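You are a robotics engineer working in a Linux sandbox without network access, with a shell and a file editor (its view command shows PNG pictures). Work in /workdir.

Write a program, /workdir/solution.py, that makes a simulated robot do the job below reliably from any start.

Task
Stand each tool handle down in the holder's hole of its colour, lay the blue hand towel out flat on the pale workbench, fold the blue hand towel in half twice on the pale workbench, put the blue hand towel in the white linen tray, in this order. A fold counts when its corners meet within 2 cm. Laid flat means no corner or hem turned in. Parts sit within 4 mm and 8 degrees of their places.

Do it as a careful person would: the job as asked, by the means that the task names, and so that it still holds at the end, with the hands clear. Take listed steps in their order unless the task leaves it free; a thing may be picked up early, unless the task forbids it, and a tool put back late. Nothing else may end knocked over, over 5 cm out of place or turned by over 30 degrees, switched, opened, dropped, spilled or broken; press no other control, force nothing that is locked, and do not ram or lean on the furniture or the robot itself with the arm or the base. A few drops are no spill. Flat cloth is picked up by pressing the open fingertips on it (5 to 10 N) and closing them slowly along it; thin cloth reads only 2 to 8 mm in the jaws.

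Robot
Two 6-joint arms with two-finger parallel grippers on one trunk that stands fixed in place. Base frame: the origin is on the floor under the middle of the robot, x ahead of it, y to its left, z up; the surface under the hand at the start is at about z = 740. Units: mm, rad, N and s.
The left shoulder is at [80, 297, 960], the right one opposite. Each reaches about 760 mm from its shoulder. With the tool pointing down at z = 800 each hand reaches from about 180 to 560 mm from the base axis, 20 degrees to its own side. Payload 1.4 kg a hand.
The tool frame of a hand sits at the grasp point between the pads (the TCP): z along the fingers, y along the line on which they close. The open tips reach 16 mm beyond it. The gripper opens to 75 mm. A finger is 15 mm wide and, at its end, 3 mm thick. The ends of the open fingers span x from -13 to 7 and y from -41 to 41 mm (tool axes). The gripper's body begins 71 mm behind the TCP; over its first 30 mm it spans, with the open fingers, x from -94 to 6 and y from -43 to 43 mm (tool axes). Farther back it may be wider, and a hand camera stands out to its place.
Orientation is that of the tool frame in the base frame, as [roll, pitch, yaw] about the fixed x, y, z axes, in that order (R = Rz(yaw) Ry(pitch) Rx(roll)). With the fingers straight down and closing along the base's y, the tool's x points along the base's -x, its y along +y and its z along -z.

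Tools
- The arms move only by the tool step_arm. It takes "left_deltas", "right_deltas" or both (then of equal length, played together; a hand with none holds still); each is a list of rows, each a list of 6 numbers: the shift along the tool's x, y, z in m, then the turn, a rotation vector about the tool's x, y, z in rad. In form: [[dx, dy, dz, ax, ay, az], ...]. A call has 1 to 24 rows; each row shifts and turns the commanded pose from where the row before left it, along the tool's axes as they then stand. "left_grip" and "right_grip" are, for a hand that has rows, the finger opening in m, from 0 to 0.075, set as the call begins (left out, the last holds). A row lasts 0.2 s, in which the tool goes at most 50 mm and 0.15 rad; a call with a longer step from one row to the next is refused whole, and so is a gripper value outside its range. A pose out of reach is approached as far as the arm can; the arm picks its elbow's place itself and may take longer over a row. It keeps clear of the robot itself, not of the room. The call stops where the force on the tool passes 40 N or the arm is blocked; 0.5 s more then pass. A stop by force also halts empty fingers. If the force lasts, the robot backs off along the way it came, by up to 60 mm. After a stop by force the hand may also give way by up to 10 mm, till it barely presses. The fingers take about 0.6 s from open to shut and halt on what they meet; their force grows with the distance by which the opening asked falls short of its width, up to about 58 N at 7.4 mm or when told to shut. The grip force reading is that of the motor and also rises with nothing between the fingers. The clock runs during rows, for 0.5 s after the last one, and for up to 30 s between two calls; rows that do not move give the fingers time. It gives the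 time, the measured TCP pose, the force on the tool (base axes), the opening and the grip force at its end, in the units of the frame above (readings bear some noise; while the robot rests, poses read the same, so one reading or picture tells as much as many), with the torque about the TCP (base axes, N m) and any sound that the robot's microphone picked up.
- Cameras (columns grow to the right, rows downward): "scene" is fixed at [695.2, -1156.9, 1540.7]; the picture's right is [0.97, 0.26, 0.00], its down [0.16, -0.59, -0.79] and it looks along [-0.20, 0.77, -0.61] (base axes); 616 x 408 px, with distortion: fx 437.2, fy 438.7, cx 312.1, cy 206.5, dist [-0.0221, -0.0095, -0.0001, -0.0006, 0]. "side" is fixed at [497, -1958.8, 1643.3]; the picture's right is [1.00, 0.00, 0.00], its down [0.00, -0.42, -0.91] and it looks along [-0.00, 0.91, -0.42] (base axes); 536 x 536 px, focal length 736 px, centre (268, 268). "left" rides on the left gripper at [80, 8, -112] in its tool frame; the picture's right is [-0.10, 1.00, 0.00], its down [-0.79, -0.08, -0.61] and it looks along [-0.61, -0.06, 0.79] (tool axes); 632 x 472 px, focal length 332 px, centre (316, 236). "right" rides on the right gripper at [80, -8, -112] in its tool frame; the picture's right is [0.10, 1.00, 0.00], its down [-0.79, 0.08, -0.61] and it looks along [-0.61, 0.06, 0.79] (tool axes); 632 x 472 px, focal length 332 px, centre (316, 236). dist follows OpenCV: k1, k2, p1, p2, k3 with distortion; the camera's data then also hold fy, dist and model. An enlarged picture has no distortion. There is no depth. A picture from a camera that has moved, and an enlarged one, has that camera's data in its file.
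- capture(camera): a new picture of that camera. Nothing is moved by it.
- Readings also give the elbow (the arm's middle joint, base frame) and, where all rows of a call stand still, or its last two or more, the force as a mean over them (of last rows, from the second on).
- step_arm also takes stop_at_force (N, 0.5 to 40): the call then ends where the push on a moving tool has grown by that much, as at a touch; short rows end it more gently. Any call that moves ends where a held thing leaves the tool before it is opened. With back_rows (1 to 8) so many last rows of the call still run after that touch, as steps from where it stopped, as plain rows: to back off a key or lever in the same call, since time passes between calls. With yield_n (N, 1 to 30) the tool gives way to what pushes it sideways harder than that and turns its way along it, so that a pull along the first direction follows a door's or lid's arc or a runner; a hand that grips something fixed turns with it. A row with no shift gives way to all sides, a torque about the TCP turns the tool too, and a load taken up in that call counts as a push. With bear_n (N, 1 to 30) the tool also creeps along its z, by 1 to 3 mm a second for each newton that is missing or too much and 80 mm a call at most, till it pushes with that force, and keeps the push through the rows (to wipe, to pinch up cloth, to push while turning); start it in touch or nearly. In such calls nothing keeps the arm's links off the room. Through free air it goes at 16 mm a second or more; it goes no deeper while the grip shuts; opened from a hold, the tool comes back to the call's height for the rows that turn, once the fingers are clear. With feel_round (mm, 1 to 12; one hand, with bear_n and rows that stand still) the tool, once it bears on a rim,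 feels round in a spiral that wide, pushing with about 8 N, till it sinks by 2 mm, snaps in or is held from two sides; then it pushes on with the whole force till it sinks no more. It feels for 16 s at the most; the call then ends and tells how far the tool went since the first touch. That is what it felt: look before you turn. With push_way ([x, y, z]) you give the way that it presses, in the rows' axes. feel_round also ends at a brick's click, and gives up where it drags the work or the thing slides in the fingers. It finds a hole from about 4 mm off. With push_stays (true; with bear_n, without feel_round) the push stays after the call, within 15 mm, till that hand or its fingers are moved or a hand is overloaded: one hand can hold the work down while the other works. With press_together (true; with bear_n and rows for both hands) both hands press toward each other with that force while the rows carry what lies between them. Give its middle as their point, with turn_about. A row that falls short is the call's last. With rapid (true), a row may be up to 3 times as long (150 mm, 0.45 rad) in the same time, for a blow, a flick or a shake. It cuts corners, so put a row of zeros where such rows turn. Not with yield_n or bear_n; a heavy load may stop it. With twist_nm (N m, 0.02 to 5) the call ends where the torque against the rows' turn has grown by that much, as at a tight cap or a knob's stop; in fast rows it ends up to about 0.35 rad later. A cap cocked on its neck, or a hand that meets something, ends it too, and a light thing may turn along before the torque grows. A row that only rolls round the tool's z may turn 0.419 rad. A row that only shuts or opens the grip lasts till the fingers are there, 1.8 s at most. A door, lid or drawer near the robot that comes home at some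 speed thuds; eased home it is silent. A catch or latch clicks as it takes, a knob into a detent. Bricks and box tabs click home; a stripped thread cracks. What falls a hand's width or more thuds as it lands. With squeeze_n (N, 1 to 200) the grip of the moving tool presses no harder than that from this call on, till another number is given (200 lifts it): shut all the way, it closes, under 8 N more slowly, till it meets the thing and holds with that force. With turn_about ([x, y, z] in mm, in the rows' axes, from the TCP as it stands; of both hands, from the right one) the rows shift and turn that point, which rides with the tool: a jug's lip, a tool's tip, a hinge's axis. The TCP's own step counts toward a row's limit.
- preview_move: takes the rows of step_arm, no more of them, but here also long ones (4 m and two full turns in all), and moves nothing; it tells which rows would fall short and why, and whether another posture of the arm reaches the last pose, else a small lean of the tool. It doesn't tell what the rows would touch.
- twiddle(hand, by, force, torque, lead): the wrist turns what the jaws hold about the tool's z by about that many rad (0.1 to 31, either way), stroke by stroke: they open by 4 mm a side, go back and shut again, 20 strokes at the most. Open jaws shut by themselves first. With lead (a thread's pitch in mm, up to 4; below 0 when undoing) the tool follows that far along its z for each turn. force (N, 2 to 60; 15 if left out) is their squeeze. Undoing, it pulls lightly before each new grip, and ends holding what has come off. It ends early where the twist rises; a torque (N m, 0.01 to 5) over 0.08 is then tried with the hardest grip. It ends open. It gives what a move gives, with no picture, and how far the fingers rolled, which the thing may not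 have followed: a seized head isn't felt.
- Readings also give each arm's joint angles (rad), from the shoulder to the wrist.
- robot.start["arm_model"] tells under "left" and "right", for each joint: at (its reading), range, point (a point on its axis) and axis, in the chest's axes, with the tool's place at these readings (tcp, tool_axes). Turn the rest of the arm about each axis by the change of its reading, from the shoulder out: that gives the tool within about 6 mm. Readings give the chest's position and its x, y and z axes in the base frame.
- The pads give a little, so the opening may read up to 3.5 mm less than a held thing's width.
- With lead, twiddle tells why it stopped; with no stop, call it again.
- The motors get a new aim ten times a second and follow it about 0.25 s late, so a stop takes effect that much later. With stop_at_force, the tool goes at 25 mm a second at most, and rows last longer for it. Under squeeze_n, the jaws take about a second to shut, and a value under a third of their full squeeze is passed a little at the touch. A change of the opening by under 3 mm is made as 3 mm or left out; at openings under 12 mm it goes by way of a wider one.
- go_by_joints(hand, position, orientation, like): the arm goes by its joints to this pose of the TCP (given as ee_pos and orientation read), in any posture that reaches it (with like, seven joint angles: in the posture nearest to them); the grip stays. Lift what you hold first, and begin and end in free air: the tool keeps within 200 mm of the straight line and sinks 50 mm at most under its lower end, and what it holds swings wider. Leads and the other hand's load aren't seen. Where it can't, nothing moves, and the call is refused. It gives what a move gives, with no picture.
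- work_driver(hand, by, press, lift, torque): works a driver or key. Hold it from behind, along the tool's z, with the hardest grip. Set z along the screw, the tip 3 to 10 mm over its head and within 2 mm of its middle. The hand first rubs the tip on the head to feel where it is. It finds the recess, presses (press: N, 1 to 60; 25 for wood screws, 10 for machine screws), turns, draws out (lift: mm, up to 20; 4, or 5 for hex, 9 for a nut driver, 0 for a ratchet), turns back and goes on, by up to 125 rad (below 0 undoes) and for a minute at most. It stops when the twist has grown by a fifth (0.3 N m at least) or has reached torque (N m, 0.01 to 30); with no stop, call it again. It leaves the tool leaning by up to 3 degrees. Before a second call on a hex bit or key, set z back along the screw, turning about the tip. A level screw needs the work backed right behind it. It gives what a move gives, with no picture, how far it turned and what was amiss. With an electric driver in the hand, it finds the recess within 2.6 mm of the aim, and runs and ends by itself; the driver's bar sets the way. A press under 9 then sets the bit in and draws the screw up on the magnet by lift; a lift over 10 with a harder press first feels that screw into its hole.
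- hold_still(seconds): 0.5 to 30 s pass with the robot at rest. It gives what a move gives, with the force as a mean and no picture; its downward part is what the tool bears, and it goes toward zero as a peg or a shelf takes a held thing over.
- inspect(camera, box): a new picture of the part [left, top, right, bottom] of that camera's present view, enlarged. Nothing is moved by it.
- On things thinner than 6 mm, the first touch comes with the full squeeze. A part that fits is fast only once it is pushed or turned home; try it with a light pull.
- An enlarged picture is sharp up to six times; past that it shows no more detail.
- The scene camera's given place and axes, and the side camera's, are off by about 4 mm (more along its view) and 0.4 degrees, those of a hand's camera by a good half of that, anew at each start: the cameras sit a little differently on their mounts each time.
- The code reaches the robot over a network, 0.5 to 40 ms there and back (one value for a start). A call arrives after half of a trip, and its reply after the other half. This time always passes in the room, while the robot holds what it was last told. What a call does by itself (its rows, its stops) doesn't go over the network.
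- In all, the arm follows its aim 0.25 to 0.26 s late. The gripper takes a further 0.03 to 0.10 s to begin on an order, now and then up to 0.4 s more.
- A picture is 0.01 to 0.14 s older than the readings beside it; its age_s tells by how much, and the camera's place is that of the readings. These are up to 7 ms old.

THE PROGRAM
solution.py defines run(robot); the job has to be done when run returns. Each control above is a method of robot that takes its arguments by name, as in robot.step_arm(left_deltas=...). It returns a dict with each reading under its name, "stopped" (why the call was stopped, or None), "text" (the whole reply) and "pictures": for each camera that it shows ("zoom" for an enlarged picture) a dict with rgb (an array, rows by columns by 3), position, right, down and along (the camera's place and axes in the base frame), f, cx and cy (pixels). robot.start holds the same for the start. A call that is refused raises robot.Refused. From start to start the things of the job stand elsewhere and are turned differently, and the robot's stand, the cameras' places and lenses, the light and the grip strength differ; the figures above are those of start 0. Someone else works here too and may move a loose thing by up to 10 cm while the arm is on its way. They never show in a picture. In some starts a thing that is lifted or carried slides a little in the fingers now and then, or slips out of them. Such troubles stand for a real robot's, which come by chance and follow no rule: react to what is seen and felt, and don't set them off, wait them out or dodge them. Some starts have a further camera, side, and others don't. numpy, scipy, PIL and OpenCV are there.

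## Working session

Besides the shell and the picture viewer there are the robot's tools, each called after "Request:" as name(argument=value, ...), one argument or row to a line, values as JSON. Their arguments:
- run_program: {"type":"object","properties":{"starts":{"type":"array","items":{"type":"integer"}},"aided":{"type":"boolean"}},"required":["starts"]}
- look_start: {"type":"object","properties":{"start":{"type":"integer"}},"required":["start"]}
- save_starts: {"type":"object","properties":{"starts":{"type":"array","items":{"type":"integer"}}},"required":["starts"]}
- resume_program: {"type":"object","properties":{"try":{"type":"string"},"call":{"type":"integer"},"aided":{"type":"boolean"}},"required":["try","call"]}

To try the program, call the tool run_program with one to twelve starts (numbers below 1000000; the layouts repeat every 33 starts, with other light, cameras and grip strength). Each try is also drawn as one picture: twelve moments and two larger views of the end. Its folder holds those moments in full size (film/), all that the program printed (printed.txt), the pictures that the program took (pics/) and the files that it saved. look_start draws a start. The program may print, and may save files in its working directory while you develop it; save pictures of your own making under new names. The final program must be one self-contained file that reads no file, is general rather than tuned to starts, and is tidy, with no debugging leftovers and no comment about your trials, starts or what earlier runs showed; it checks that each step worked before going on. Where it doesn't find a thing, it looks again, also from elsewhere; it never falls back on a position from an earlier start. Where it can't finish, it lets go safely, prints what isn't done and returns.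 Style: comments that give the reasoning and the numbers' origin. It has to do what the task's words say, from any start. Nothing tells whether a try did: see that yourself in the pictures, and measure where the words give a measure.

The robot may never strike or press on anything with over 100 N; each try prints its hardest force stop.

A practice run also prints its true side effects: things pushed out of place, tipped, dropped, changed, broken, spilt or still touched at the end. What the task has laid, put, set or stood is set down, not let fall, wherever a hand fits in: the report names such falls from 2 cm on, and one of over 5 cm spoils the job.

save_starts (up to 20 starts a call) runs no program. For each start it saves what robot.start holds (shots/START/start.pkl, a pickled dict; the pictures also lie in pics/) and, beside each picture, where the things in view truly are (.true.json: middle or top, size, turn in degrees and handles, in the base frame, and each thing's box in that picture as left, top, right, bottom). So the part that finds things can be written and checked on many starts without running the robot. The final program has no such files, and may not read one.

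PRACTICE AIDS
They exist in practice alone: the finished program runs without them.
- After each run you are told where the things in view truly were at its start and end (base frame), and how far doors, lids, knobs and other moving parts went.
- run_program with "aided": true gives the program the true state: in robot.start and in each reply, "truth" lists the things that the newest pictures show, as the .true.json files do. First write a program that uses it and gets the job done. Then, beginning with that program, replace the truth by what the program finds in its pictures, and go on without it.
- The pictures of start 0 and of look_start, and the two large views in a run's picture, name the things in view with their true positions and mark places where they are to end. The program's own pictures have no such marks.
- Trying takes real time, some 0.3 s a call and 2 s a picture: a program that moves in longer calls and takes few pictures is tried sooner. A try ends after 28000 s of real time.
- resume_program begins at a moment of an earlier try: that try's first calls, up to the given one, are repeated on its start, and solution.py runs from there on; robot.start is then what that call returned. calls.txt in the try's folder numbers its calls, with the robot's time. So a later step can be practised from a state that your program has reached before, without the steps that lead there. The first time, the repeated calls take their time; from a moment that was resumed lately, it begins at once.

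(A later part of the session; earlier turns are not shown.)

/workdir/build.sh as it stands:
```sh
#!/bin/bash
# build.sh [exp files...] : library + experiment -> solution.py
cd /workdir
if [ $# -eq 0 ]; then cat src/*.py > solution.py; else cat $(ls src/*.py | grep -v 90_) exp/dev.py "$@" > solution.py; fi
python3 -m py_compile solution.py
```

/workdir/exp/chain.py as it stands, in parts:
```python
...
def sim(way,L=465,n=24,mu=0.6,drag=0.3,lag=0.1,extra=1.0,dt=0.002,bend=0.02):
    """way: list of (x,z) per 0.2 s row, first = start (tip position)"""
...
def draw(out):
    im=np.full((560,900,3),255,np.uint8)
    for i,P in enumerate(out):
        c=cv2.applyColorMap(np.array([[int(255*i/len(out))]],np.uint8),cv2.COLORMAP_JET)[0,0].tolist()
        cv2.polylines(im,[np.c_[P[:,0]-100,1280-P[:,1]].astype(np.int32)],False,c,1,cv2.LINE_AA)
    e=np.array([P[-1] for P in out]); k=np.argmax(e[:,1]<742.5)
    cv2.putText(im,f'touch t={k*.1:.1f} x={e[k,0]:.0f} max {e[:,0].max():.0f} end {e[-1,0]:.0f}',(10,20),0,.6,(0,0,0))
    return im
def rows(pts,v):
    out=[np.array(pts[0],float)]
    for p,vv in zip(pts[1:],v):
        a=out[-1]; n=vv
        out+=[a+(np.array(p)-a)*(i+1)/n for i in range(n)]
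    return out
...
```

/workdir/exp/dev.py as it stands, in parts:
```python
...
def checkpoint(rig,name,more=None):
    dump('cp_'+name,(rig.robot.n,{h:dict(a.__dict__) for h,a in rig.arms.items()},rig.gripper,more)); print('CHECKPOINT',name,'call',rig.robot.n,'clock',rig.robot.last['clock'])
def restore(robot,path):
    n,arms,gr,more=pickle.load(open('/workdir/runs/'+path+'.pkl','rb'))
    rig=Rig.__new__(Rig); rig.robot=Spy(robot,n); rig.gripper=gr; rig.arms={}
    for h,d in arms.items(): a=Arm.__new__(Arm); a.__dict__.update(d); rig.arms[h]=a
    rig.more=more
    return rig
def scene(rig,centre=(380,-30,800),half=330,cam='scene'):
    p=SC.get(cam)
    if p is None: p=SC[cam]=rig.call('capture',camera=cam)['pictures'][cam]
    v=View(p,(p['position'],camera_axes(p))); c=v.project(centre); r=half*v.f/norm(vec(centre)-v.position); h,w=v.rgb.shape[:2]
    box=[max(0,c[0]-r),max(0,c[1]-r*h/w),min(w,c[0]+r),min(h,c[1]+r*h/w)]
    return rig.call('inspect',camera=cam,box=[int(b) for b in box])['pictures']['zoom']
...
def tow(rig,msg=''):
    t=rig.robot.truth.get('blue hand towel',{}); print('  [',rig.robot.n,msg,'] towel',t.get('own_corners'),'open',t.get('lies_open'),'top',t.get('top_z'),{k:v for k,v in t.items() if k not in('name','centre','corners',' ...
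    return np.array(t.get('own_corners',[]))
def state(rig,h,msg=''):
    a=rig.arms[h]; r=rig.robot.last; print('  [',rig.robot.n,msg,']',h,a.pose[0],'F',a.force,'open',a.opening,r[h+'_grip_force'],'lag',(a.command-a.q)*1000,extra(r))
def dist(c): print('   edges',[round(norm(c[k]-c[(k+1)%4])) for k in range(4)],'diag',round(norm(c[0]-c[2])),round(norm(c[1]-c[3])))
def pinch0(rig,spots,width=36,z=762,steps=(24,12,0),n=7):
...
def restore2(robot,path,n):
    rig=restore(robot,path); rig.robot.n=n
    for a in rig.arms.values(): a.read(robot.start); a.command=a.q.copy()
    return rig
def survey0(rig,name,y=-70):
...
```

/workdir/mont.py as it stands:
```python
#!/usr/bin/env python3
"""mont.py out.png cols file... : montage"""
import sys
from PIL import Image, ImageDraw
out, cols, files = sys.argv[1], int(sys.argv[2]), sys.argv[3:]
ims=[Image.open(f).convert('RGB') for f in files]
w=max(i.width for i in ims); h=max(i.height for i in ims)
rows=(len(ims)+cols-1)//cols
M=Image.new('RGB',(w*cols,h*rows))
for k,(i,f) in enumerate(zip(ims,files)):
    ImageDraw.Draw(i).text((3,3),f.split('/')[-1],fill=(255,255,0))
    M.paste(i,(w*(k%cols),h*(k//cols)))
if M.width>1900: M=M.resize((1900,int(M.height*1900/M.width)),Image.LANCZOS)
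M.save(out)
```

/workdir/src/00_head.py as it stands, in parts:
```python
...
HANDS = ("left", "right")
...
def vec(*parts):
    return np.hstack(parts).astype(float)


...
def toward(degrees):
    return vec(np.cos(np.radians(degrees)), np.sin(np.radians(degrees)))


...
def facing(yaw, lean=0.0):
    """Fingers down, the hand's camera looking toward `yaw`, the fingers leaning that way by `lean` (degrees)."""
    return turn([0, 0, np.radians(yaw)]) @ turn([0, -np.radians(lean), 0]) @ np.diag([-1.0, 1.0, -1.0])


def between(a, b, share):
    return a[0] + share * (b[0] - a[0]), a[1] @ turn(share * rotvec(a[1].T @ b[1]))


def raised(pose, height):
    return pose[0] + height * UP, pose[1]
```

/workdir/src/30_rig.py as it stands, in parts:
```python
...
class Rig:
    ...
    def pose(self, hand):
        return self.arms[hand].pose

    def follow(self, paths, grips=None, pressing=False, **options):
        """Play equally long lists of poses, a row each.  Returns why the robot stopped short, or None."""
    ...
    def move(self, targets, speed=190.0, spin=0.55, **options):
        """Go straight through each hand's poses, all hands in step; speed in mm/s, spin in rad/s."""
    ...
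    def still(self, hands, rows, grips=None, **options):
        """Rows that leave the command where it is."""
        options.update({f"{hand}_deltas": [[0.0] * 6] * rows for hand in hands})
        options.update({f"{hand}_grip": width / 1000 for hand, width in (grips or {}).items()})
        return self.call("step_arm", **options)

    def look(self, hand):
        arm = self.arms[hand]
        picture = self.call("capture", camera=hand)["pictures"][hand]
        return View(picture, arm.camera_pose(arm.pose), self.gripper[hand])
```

View /tmp/m.png

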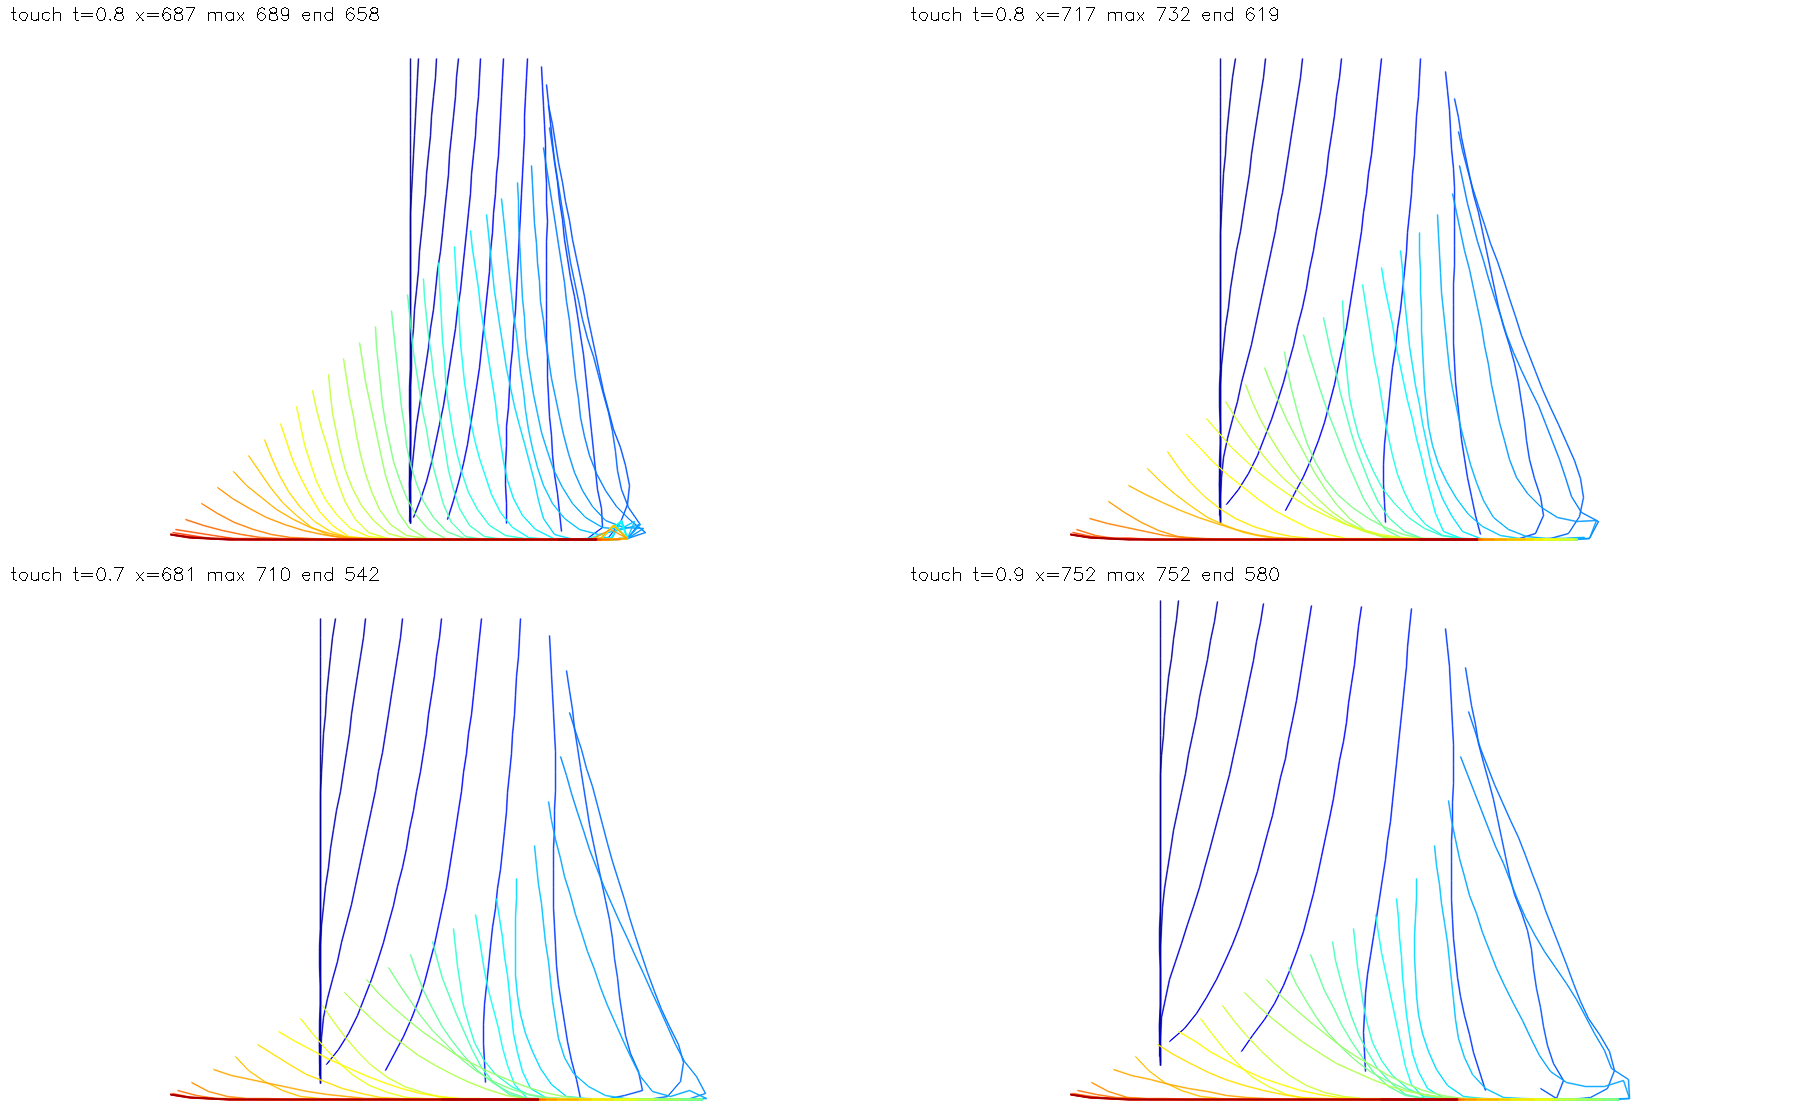

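```bash
cd /workdir; cat > /tmp/a.py <<'E'
import sys; sys.path.insert(0,'exp')
from chain import *
W=[rows([(510,1225),(650,1225),(650,1225),(640,1130),(270,745)],[3,1,2,12]),
   rows([(510,1225),(650,1225),(650,1225),(640,1130),(270,745)],[3,2,2,12]),
   rows([(420,1225),(650,1225),(650,1225),(620,1080),(270,745)],[3,1,2,10]),
   rows([(420,1225),(650,1225),(650,1225),(620,1080),(270,745)],[3,2,2,10]),
   rows([(360,1225),(650,1225),(650,1225),(620,1040),(270,745)],[3,1,2,10]),
   rows([(360,1225),(650,1225),(650,1225),(620,1040),(270,745)],[3,2,2,10])]
ims=[draw(sim(w)) for w in W]
cv2.imwrite('/tmp/m.png',np.vstack([np.hstack(ims[:2]),np.hstack(ims[2:4]),np.hstack(ims[4:])]))
E
python3 /tmp/a.py
```

```text
(no output)
```

View /tmp/m.png

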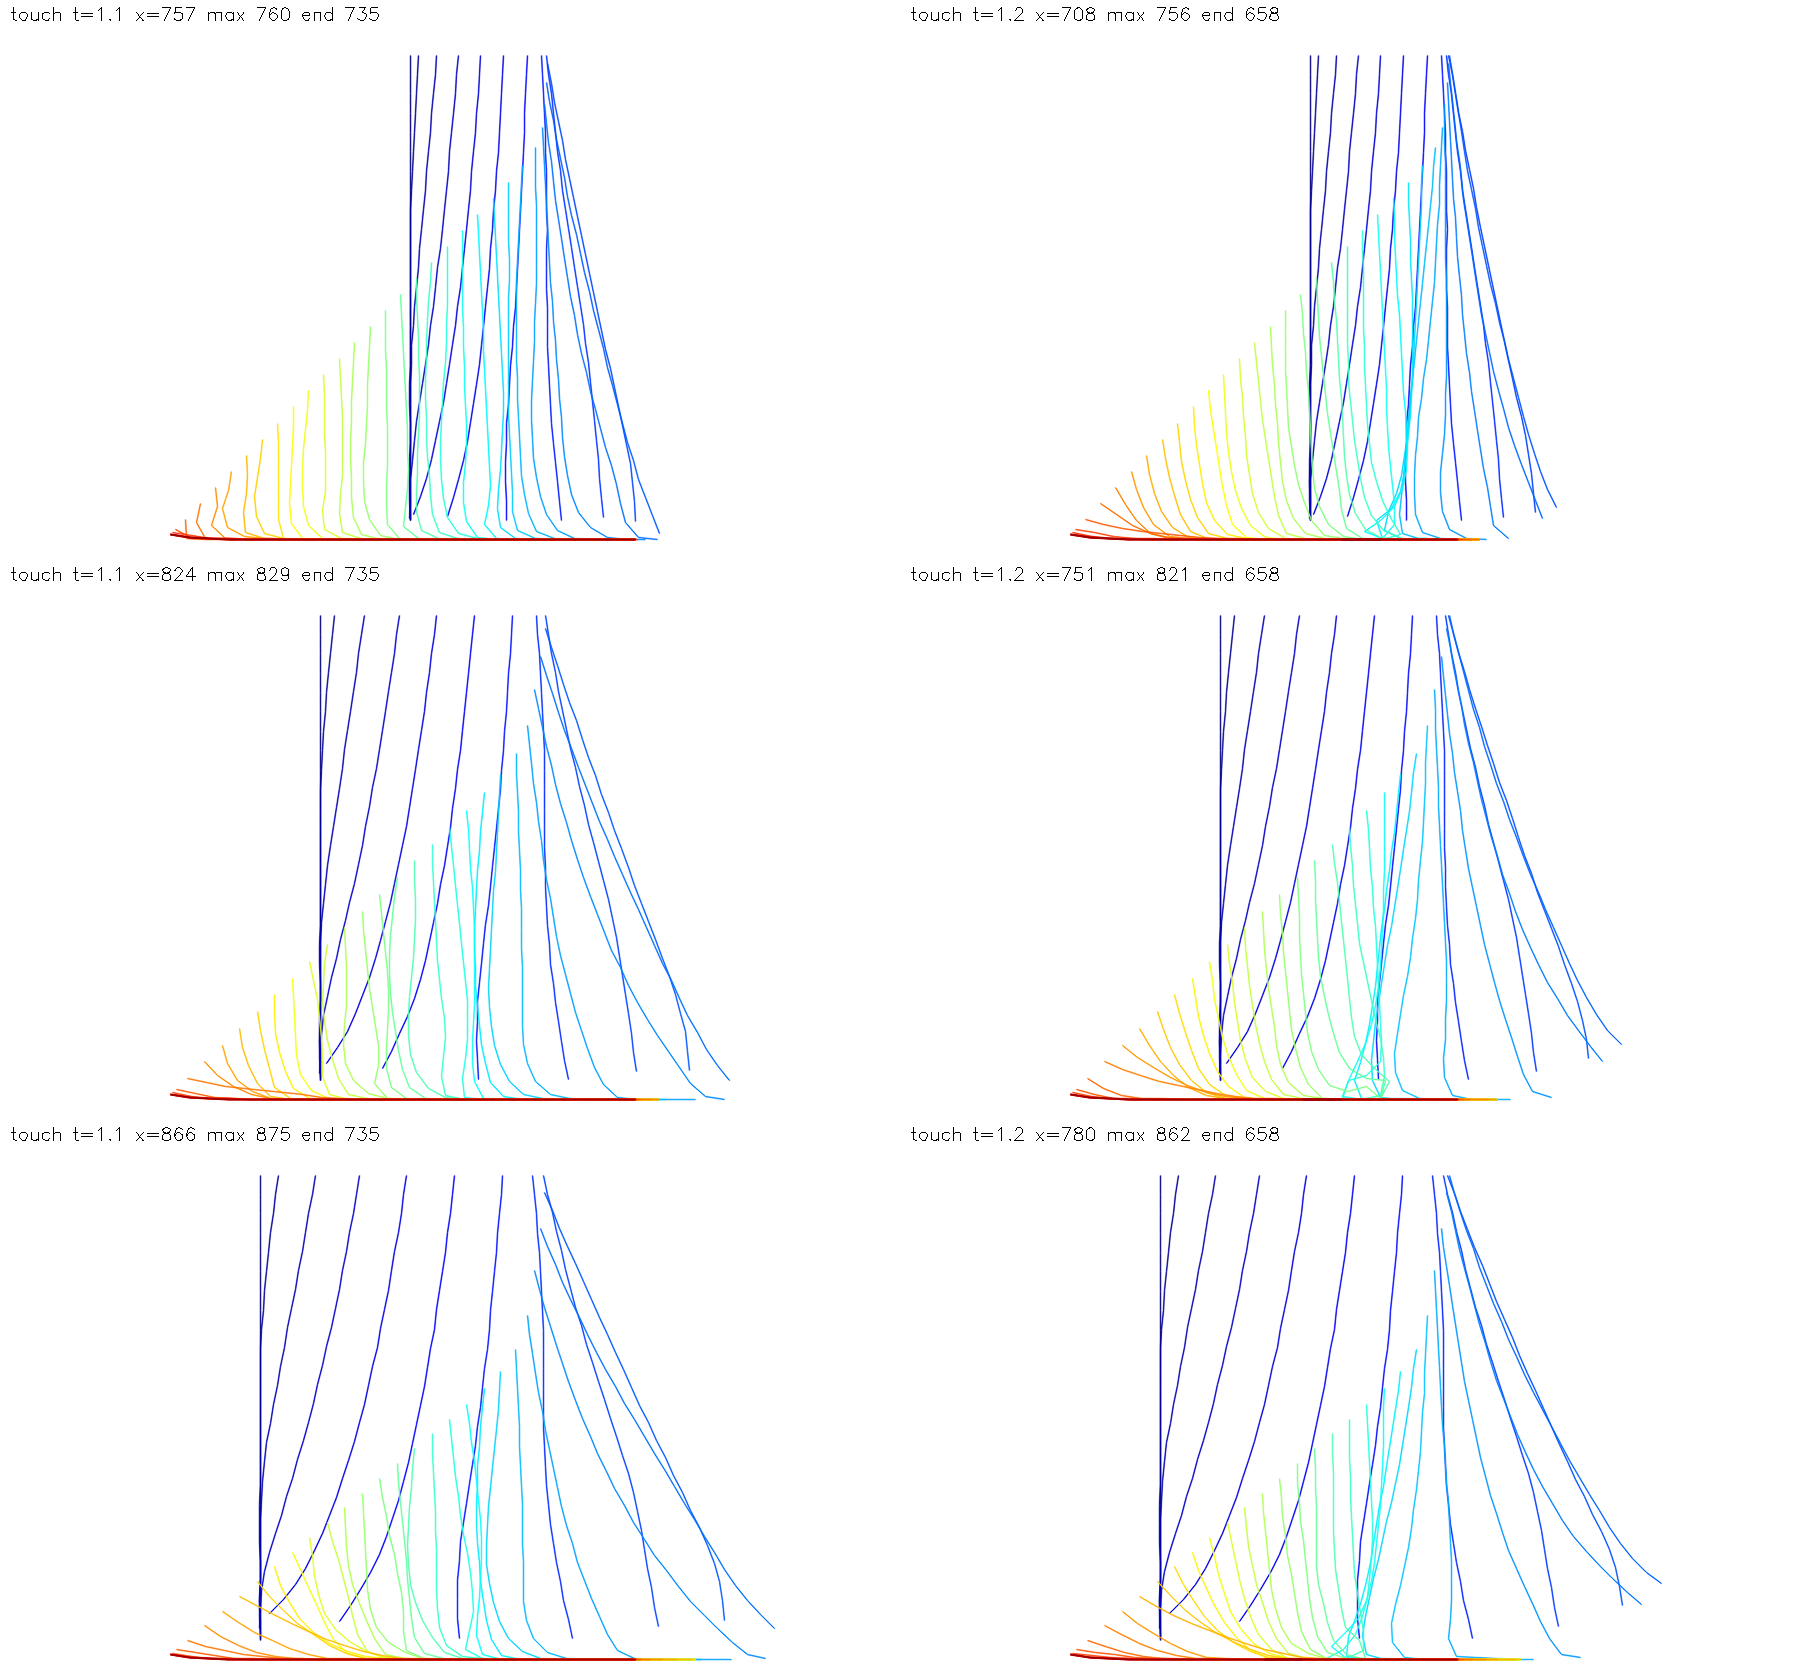

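```bash
cd /workdir; cat >> exp/dev.py <<'E'
def two(x,z,lean,w=250,y=-70,yaw=20): return {'left':(vec(x,y+w/2,z),facing(-yaw,lean)),'right':(vec(x,y-w/2,z),facing(yaw,lean))}
def ways(*ps): return {h:[p[h] for p in ps] for h in HANDS}
E
cat > exp/t5.py <<'E'
def run(robot):
    rig=restore2(robot,'009_start1/cp_down',71); t=time.time()
    rig.move({'left':(vec(260,60,900),facing(-45)),'right':(vec(260,-180,900),facing(45))})
    pinch0(rig,{'left':(vec(245,55),facing(-45)),'right':(vec(197,-192)+20*toward(45),facing(45))},width=28,steps=(16,0))
    rig.look('left'); rig.look('right'); tow(rig)
    rig.move(ways({h:raised(rig.pose(h),40) for h in HANDS},two(300,950,15,220,yaw=45),two(330,1250,70,235,yaw=35)),speed=170,grips={h:0 for h in HANDS})
    for h in HANDS: state(rig,h)
    rig.move(two(230,1245,70,250,yaw=45),speed=100); rig.still(HANDS,5)
    for h in HANDS: state(rig,h)
    scene(rig,(300,-50,1000),400,'side'); rig.look('left'); rig.look('right'); dist(tow(rig)); print(time.time()-t)
    checkpoint(rig,'hang')
    rig.move(ways(two(370,1180,65,yaw=35),two(600,950,45),two(630,790,40)),speed=170)
    scene(rig,(450,-50,800),400,'side')
    rig.still(HANDS,4,grips={h:40 for h in HANDS})
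    rig.move(two(560,920,35))
    survey0(rig,'a'); checkpoint(rig,'laid'); print(time.time()-t)
E
./build.sh exp/t5.py
```

```text
(no output)
```

Request:
resume_program(
  try="010_start1",
  call=71,
  aided=true,
)

```text
start 1: the program ran to its end; ended at 122 s after 28 calls; force stops 0; side effects: none; picture: runs/011_start1/film.png
truly, at the start (base frame, mm): clay tool holder middle [512.0, 290.0, 771.0], turned -90.0 degrees; red round brush middle [252.0, 295.0, 767.0], turned 135.0 degrees; blue flat brush middle [297.0, 296.0, 767.0], turned 135.0 degrees; green loop tool middle [342.0, 293.0, 767.0], turned 134.0 degrees; yellow ball tool middle [387.0, 295.0, 767.0], turned 139.0 degrees; black paddle tool middle [432.0, 294.0, 767.0], turned 137.0 degrees; blue hand towel middle [371.0, -108.0, 757.0], its own corners [[438.0, -85.0, 741.0], [466.0, -171.0, 789.0], [339.0, -223.0, 741.0], [176.0, -31.0, 734.0]], 35% lying open; pale workbench top [532.0, -100.0, 740.0], turned -90.0 degrees; kit tray top [396.0, -505.0, 744.0], turned -87.0 degrees; tool rest middle [342.0, 324.0, 757.0], turned -90.0 degrees; tool board middle [387.0, 290.0, 744.0], turned -90.0 degrees
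truly, at the end (base frame, mm): clay tool holder middle [512.0, 290.0, 771.0], turned -90.0 degrees; red round brush middle [252.0, 295.0, 767.0], turned 135.0 degrees; blue flat brush middle [297.0, 296.0, 767.0], turned 135.0 degrees; green loop tool middle [342.0, 293.0, 767.0], turned 134.0 degrees; yellow ball tool middle [387.0, 295.0, 767.0], turned 139.0 degrees; black paddle tool middle [432.0, 294.0, 767.0], turned 137.0 degrees; blue hand towel middle [573.0, -22.0, 749.0], its own corners [[374.0, 36.0, 759.0], [372.0, -91.0, 741.0], [645.0, -183.0, 742.0], [636.0, 44.0, 746.0]], 50% lying open; pale workbench top [532.0, -100.0, 740.0], turned -90.0 degrees; kit tray top [396.0, -505.0, 744.0], turned -87.0 degrees; white linen tray middle [396.0, -505.0, 755.0], turned -87.0 degrees; tool board middle [387.0, 290.0, 744.0], turned -90.0 degrees; tool rest middle [342.0, 324.0, 757.0], turned -90.0 degrees
  [ 78 bear ] left [245.5  52.3 759.9] F [-0.2  1.4  7.3] open 28.1 0.1 lag [ 0.7  7.  12.8  4.5 -7.4  0.7] []
  [ 78 bear ] right [ 210.  -178.8  759.3] F [-0.2 -0.8  8.5] open 28.3 0.5 lag [ 3.2  1.7  8.7  2.7 -7.2  4.4] []
  [ 80 closed ] left [242.9  49.7 759.7] F [0.1 0.9 9.8] open 2.6 38.2 lag [ 1.   3.5 17.4  2.  13.9  1.8] []
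  [ 80 closed ] right [ 208.8 -179.   759.3] F [-0.8 -0.5  9.7] open 2.2 11.3 lag [ 1.9 -1.2 10.8 -2.4 -6.5  1.2] []
  [ 82  ] towel [[607.0, 49.0, 741.0], [656.0, -208.0, 741.0], [198.0, -191.0, 751.0], [240.0, 52.0, 740.0]] open 0.84 top 776.0 {}
  [ 83  ] left [ 331.1   55.7 1240.3] F [ 1.1 -1.9  0.7] open 2.4 37.8 lag [  6.2  15.  -15.    8.8   7.5   1.8] []
  [ 83  ] right [ 326.3 -190.  1248.9] F [-0.8  0.5 -4.1] open 1.9 10.4 lag [  2.2  14.7 -15.    8.8   2.3   7.5] []
  [ 85  ] left [ 225.2   55.7 1251.4] F [ 1.6 -1.1  2. ] open 2.4 37.5 lag [ -5.3  15.4 -15.8   9.3  -4.7   8.4] []
  [ 85  ] right [ 224.4 -194.5 1251.2] F [ 0.6  1.5 -1.3] open 1.9 11.0 lag [ -5.4  15.  -15.    8.7  -3.   -7.5] []
  [ 89  ] towel [[218.0, 92.0, 850.0], [246.0, -90.0, 801.0], [226.0, -192.0, 1233.0], [242.0, 46.0, 1227.0]] open 0.09 top 1274.0 {}
   edges [191, 444, 239, 381] diag 477 447
76.15932941436768
CHECKPOINT hang call 89 clock 109.4
  [ 99 a ] towel [[374.0, 36.0, 759.0], [372.0, -91.0, 741.0], [645.0, -183.0, 742.0], [636.0, 44.0, 746.0]] open 0.5 top 781.0 {}
   edges [128, 288, 227, 262] diag 349 297
   area 70155
CHECKPOINT laid call 99 clock 121.6
113.65623474121094
```

```bash
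cd /workdir; ls runs/011_start1/pics/*.png; python3 mont.py /tmp/m.png 3 runs/011_start1/chart_a.png $(ls runs/011_start1/pics/*.png | tail -11 | head -8 | grep -v _side)
```

```text
runs/011_start1/pics/090_right.png
runs/011_start1/pics/103_left.png
runs/011_start1/pics/104_right.png
runs/011_start1/pics/109_side.png
runs/011_start1/pics/110_zoom.png
runs/011_start1/pics/111_left.png
runs/011_start1/pics/112_right.png
runs/011_start1/pics/115_zoom.png
runs/011_start1/pics/119_left.png
runs/011_start1/pics/120_right.png
runs/011_start1/pics/123_left.png
runs/011_start1/pics/124_right.png
```

View /tmp/m.png

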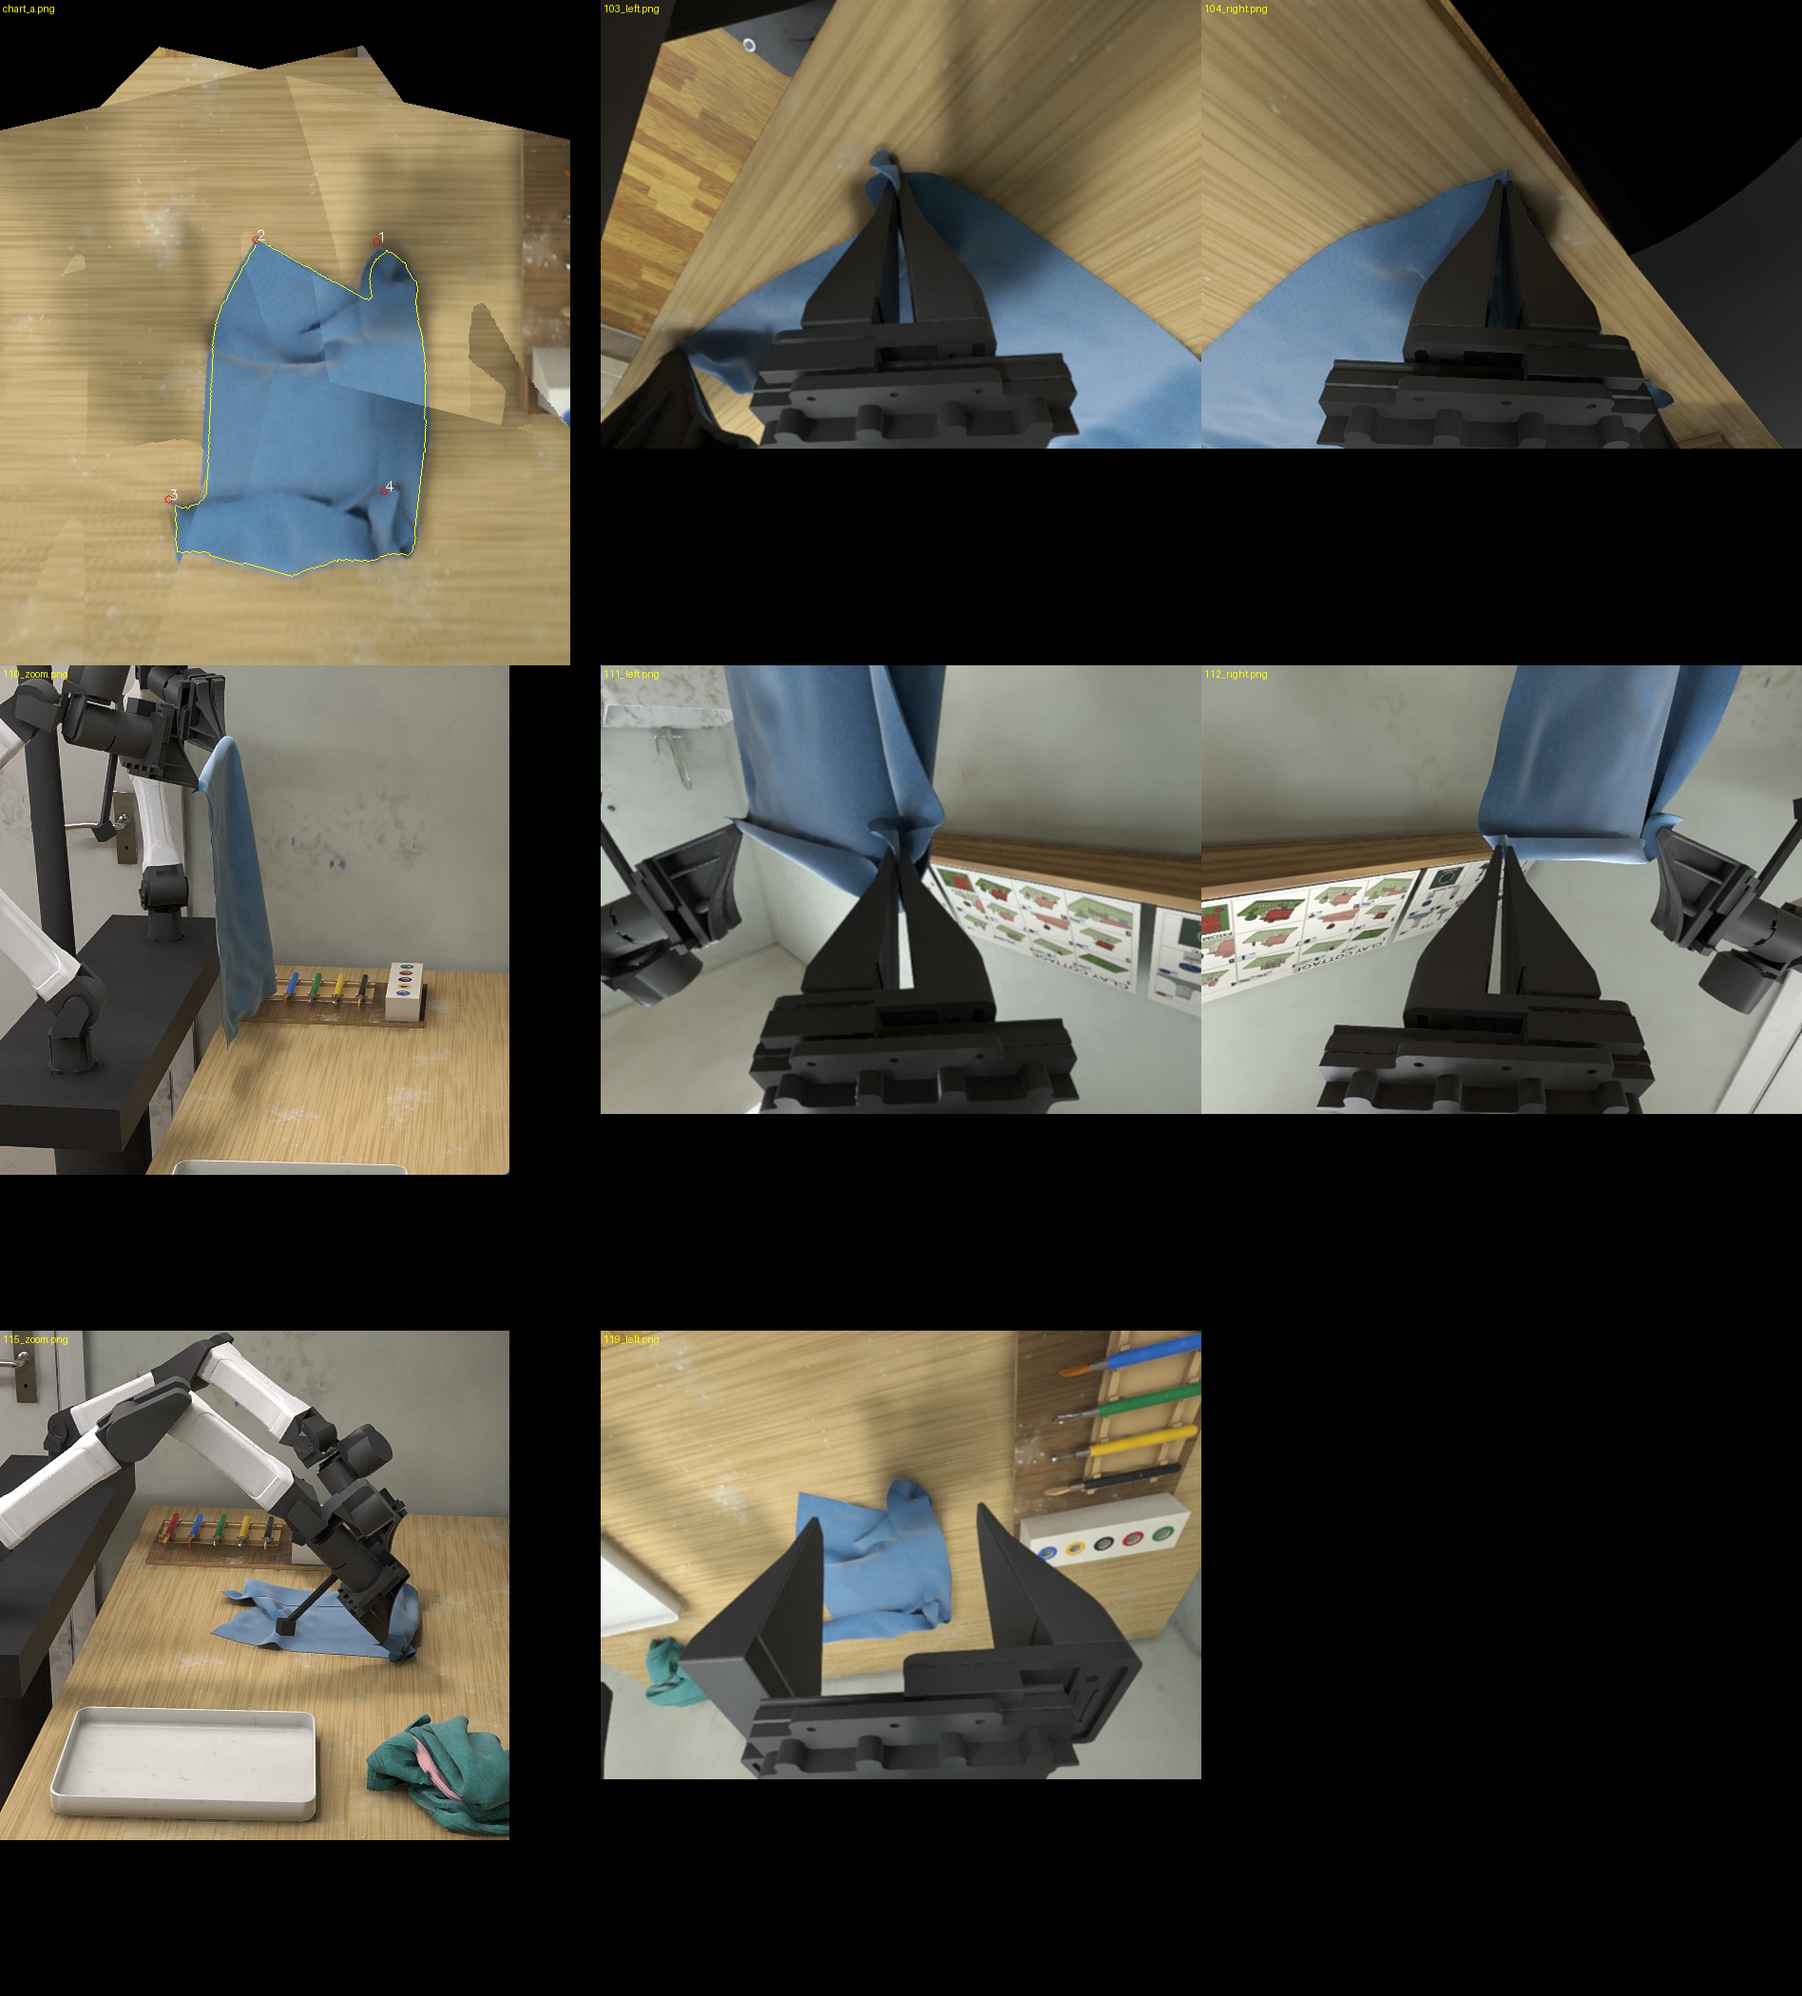

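```bash
cd /workdir; cat >> exp/dev.py <<'E'
def seq(pts,ns):
    out={h:[] for h in HANDS}
    for a,b,n in zip(pts,pts[1:],ns):
        for h in HANDS: out[h]+=[between(a[h],b[h],(i+1)/n) for i in range(n)]
    return out
def stretch(rig,x,z,lean,w,y=-70,yaw=20):
    for k in range(10):
        rig.move(two(x,z,lean,w,y,yaw),speed=60)
        got=rig.pose('left')[0][1]-rig.pose('right')[0][1]
        print('   w',w,'got',round(got),[rig.arms[h].force for h in HANDS])
        if got<w-12: return got
        w+=12
    return got
E
cat > exp/t6.py <<'E'
def run(robot):
    rig=restore(robot,'011_start1/cp_laid'); t=time.time()
    rig.move({'left':(vec(350,200,950),facing(-10)),'right':(vec(380,-100,900),facing(17))})
    pinch0(rig,{'right':(vec(372,-91)+20*toward(17),facing(17))},width=28,steps=(16,0))
    rig.move({'right':[raised(rig.pose('right'),25),(vec(350,-200,790),facing(35))]},speed=100)
    rig.move({'left':(vec(380,40,860),facing(-20))}); rig.look('left'); c=tow(rig)
    pinch0(rig,{'left':(c[0][:2]+18*toward(-10),facing(-20))},width=28,steps=(16,0))
    rig.look('left'); tow(rig)
    rig.move(ways({h:raised(rig.pose(h),40) for h in HANDS},two(370,950,15,240,yaw=35),two(500,1245,80,250)),speed=170,grips={h:0 for h in HANDS})
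    w=stretch(rig,500,1245,80,262)
    rig.still(HANDS,10); scene(rig,(500,-50,1000),400,'side'); rig.look('left'); rig.look('right'); dist(tow(rig)); print(time.time()-t)
    checkpoint(rig,'hang',w)
    w+=5
    P=[two(500,1245,80,w),two(640,1240,82,w),two(640,1240,82,w),two(630,1150,75,w),two(270,790,5,w,yaw=30),two(240,764,0,w,yaw=35)]
    print(rig.follow(seq(P,[3,1,2,13,2])), rig.robot.last['clock'])
    scene(rig,(450,-50,750),300); rig.look('left'); rig.look('right');  dist(tow(rig))
    checkpoint(rig,'down',w)
    rig.still(HANDS,4,grips={h:30 for h in HANDS}); rig.look('left'); rig.look('right')
    rig.move(two(240,850,0,w,yaw=35))
    survey0(rig,'a'); checkpoint(rig,'laid'); print(time.time()-t)
E
./build.sh exp/t6.py
```

```text
(no output)
```

Request:
resume_program(
  try="011_start1",
  call=99,
  aided=true,
)

```text
start 1: the program ran to its end; ended at 174 s after 46 calls; force stops 0; side effects: none; picture: runs/012_start1/film.png
truly, at the start (base frame, mm): clay tool holder middle [512.0, 290.0, 771.0], turned -90.0 degrees; red round brush middle [252.0, 295.0, 767.0], turned 135.0 degrees; blue flat brush middle [297.0, 296.0, 767.0], turned 135.0 degrees; green loop tool middle [342.0, 293.0, 767.0], turned 134.0 degrees; yellow ball tool middle [387.0, 295.0, 767.0], turned 139.0 degrees; black paddle tool middle [432.0, 294.0, 767.0], turned 137.0 degrees; blue hand towel middle [371.0, -108.0, 757.0], its own corners [[438.0, -85.0, 741.0], [466.0, -171.0, 789.0], [339.0, -223.0, 741.0], [176.0, -31.0, 734.0]], 35% lying open; pale workbench top [532.0, -100.0, 740.0], turned -90.0 degrees; kit tray top [396.0, -505.0, 744.0], turned -87.0 degrees; tool rest middle [342.0, 324.0, 757.0], turned -90.0 degrees;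 tool board middle [387.0, 290.0, 744.0], turned -90.0 degrees
truly, at the end (base frame, mm): clay tool holder middle [512.0, 290.0, 771.0], turned -90.0 degrees; red round brush middle [252.0, 295.0, 767.0], turned 135.0 degrees; blue flat brush middle [297.0, 296.0, 767.0], turned 135.0 degrees; green loop tool middle [342.0, 293.0, 767.0], turned 134.0 degrees; yellow ball tool middle [387.0, 295.0, 767.0], turned 139.0 degrees; black paddle tool middle [432.0, 294.0, 767.0], turned 137.0 degrees; blue hand towel middle [506.0, 89.0, 750.0], its own corners [[244.0, 138.0, 747.0], [395.0, 145.0, 741.0], [761.0, 68.0, 747.0], [654.0, 175.0, 765.0]], 48% lying open; pale workbench top [532.0, -100.0, 740.0], turned -90.0 degrees; kit tray top [396.0, -505.0, 744.0], turned -87.0 degrees; white linen tray middle [396.0, -505.0, 755.0], turned -87.0 degrees; tool board middle [387.0, 290.0, 744.0], turned -90.0 degrees; tool rest middle [342.0, 324.0, 757.0], turned -90.0 degrees
  [ 103 bear ] right [390.9 -83.7 758.9] F [-0.7 -0.   5.7] open 28.3 0.0 lag [-5.6  3.1 11.2  0.7 -6.2 -2.6] []
  [ 105 closed ] right [391.9 -83.7 758.7] F [-0.   0.1  9.5] open 0.0 39.1 lag [-1.5  3.  10.7  4.   3.6 -1.5] []
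  [ 108  ] towel [[373.0, 36.0, 758.0], [367.0, -91.0, 741.0], [645.0, -183.0, 742.0], [636.0, 44.0, 746.0]] open 0.5 top 782.0 {}
  [ 111 bear ] left [391.3  34.  757.5] F [-1.1  0.6  5.6] open 27.8 0.1 lag [-1.9  2.7 11.9  0.1 -6.9  6.7] []
  [ 113 closed ] left [391.5  35.6 757.2] F [-1.4  1.5  9.5] open 3.1 9.0 lag [ 0.4  0.  15.4 -5.1 -7.6  4.1] []
  [ 114  ] towel [[375.0, 43.0, 755.0], [367.0, -91.0, 741.0], [645.0, -183.0, 742.0], [636.0, 44.0, 746.0]] open 0.5 top 781.0 {}
   w 262 got 264 [array([-4.5,  1.6, -5.2]), array([0.3, 0.3, 0.6])]
   w 274 got 277 [array([ 1.6, -2.4, -1.5]), array([ 0.3,  1.2, -0.8])]
   w 286 got 290 [array([ 3.4, -2.9,  4. ]), array([-0.6,  0.3,  1. ])]
   w 298 got 301 [array([ 4.1, -4. ,  4.4]), array([-2.2, -0.1, -4.3])]
   w 310 got 313 [array([ 2.6, -1.8,  1.7]), array([3.4, 0.3, 2.7])]
   w 322 got 326 [array([ 3. , -1.6,  2.4]), array([-0.7,  0.8, -1.5])]
   w 334 got 338 [array([ 1.7, -0.7,  1. ]), array([0.4, 1. , 2.9])]
   w 346 got 349 [array([ 4. , -3.3,  2.8]), array([-2.1,  1. , -1.6])]
   w 358 got 363 [array([ 2.4, -1.4,  2.2]), array([-1.3,  0.6, -3.9])]
   w 370 got 375 [array([ 2.6, -1.5,  2.8]), array([1.6, 0.9, 3.6])]
  [ 130  ] towel [[495.0, 106.0, 1225.0], [504.0, 145.0, 986.0], [600.0, 84.0, 746.0], [575.0, 138.0, 851.0]] open 0.09 top 1262.0 {}
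   edges [242, 266, 121, 384] diag 491 153
118.6830186843872
CHECKPOINT hang call 130 clock 162.0
None 167.6
  [ 135  ] towel [[241.0, 132.0, 757.0], [395.0, 145.0, 741.0], [761.0, 68.0, 747.0], [654.0, 175.0, 765.0]] open 0.48 top 772.0 {}
   edges [155, 374, 152, 415] diag 524 262
CHECKPOINT down call 135 clock 167.6
  [ 145 a ] towel [[244.0, 138.0, 747.0], [395.0, 145.0, 741.0], [761.0, 68.0, 747.0], [654.0, 175.0, 765.0]] open 0.48 top 772.0 {}
   edges [151, 374, 152, 412] diag 522 262
   area 64525
CHECKPOINT laid call 145 clock 174.1
156.66592836380005
```

```bash
cd /workdir; ls runs/012_start1/pics/*.png; python3 mont.py /tmp/m.png 3 runs/012_start1/chart_a.png $(ls runs/012_start1/pics/*.png | head -8 | grep -v _side | tail -5)
```

```text
runs/012_start1/pics/126_right.png
runs/012_start1/pics/137_left.png
runs/012_start1/pics/144_left.png
runs/012_start1/pics/158_side.png
runs/012_start1/pics/159_zoom.png
runs/012_start1/pics/160_left.png
runs/012_start1/pics/161_right.png
runs/012_start1/pics/164_scene.png
runs/012_start1/pics/165_zoom.png
runs/012_start1/pics/166_left.png
runs/012_start1/pics/167_right.png
runs/012_start1/pics/169_left.png
runs/012_start1/pics/170_right.png
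runs/012_start1/pics/173_left.png
runs/012_start1/pics/174_right.png
runs/012_start1/pics/176_left.png
runs/012_start1/pics/177_right.png
```

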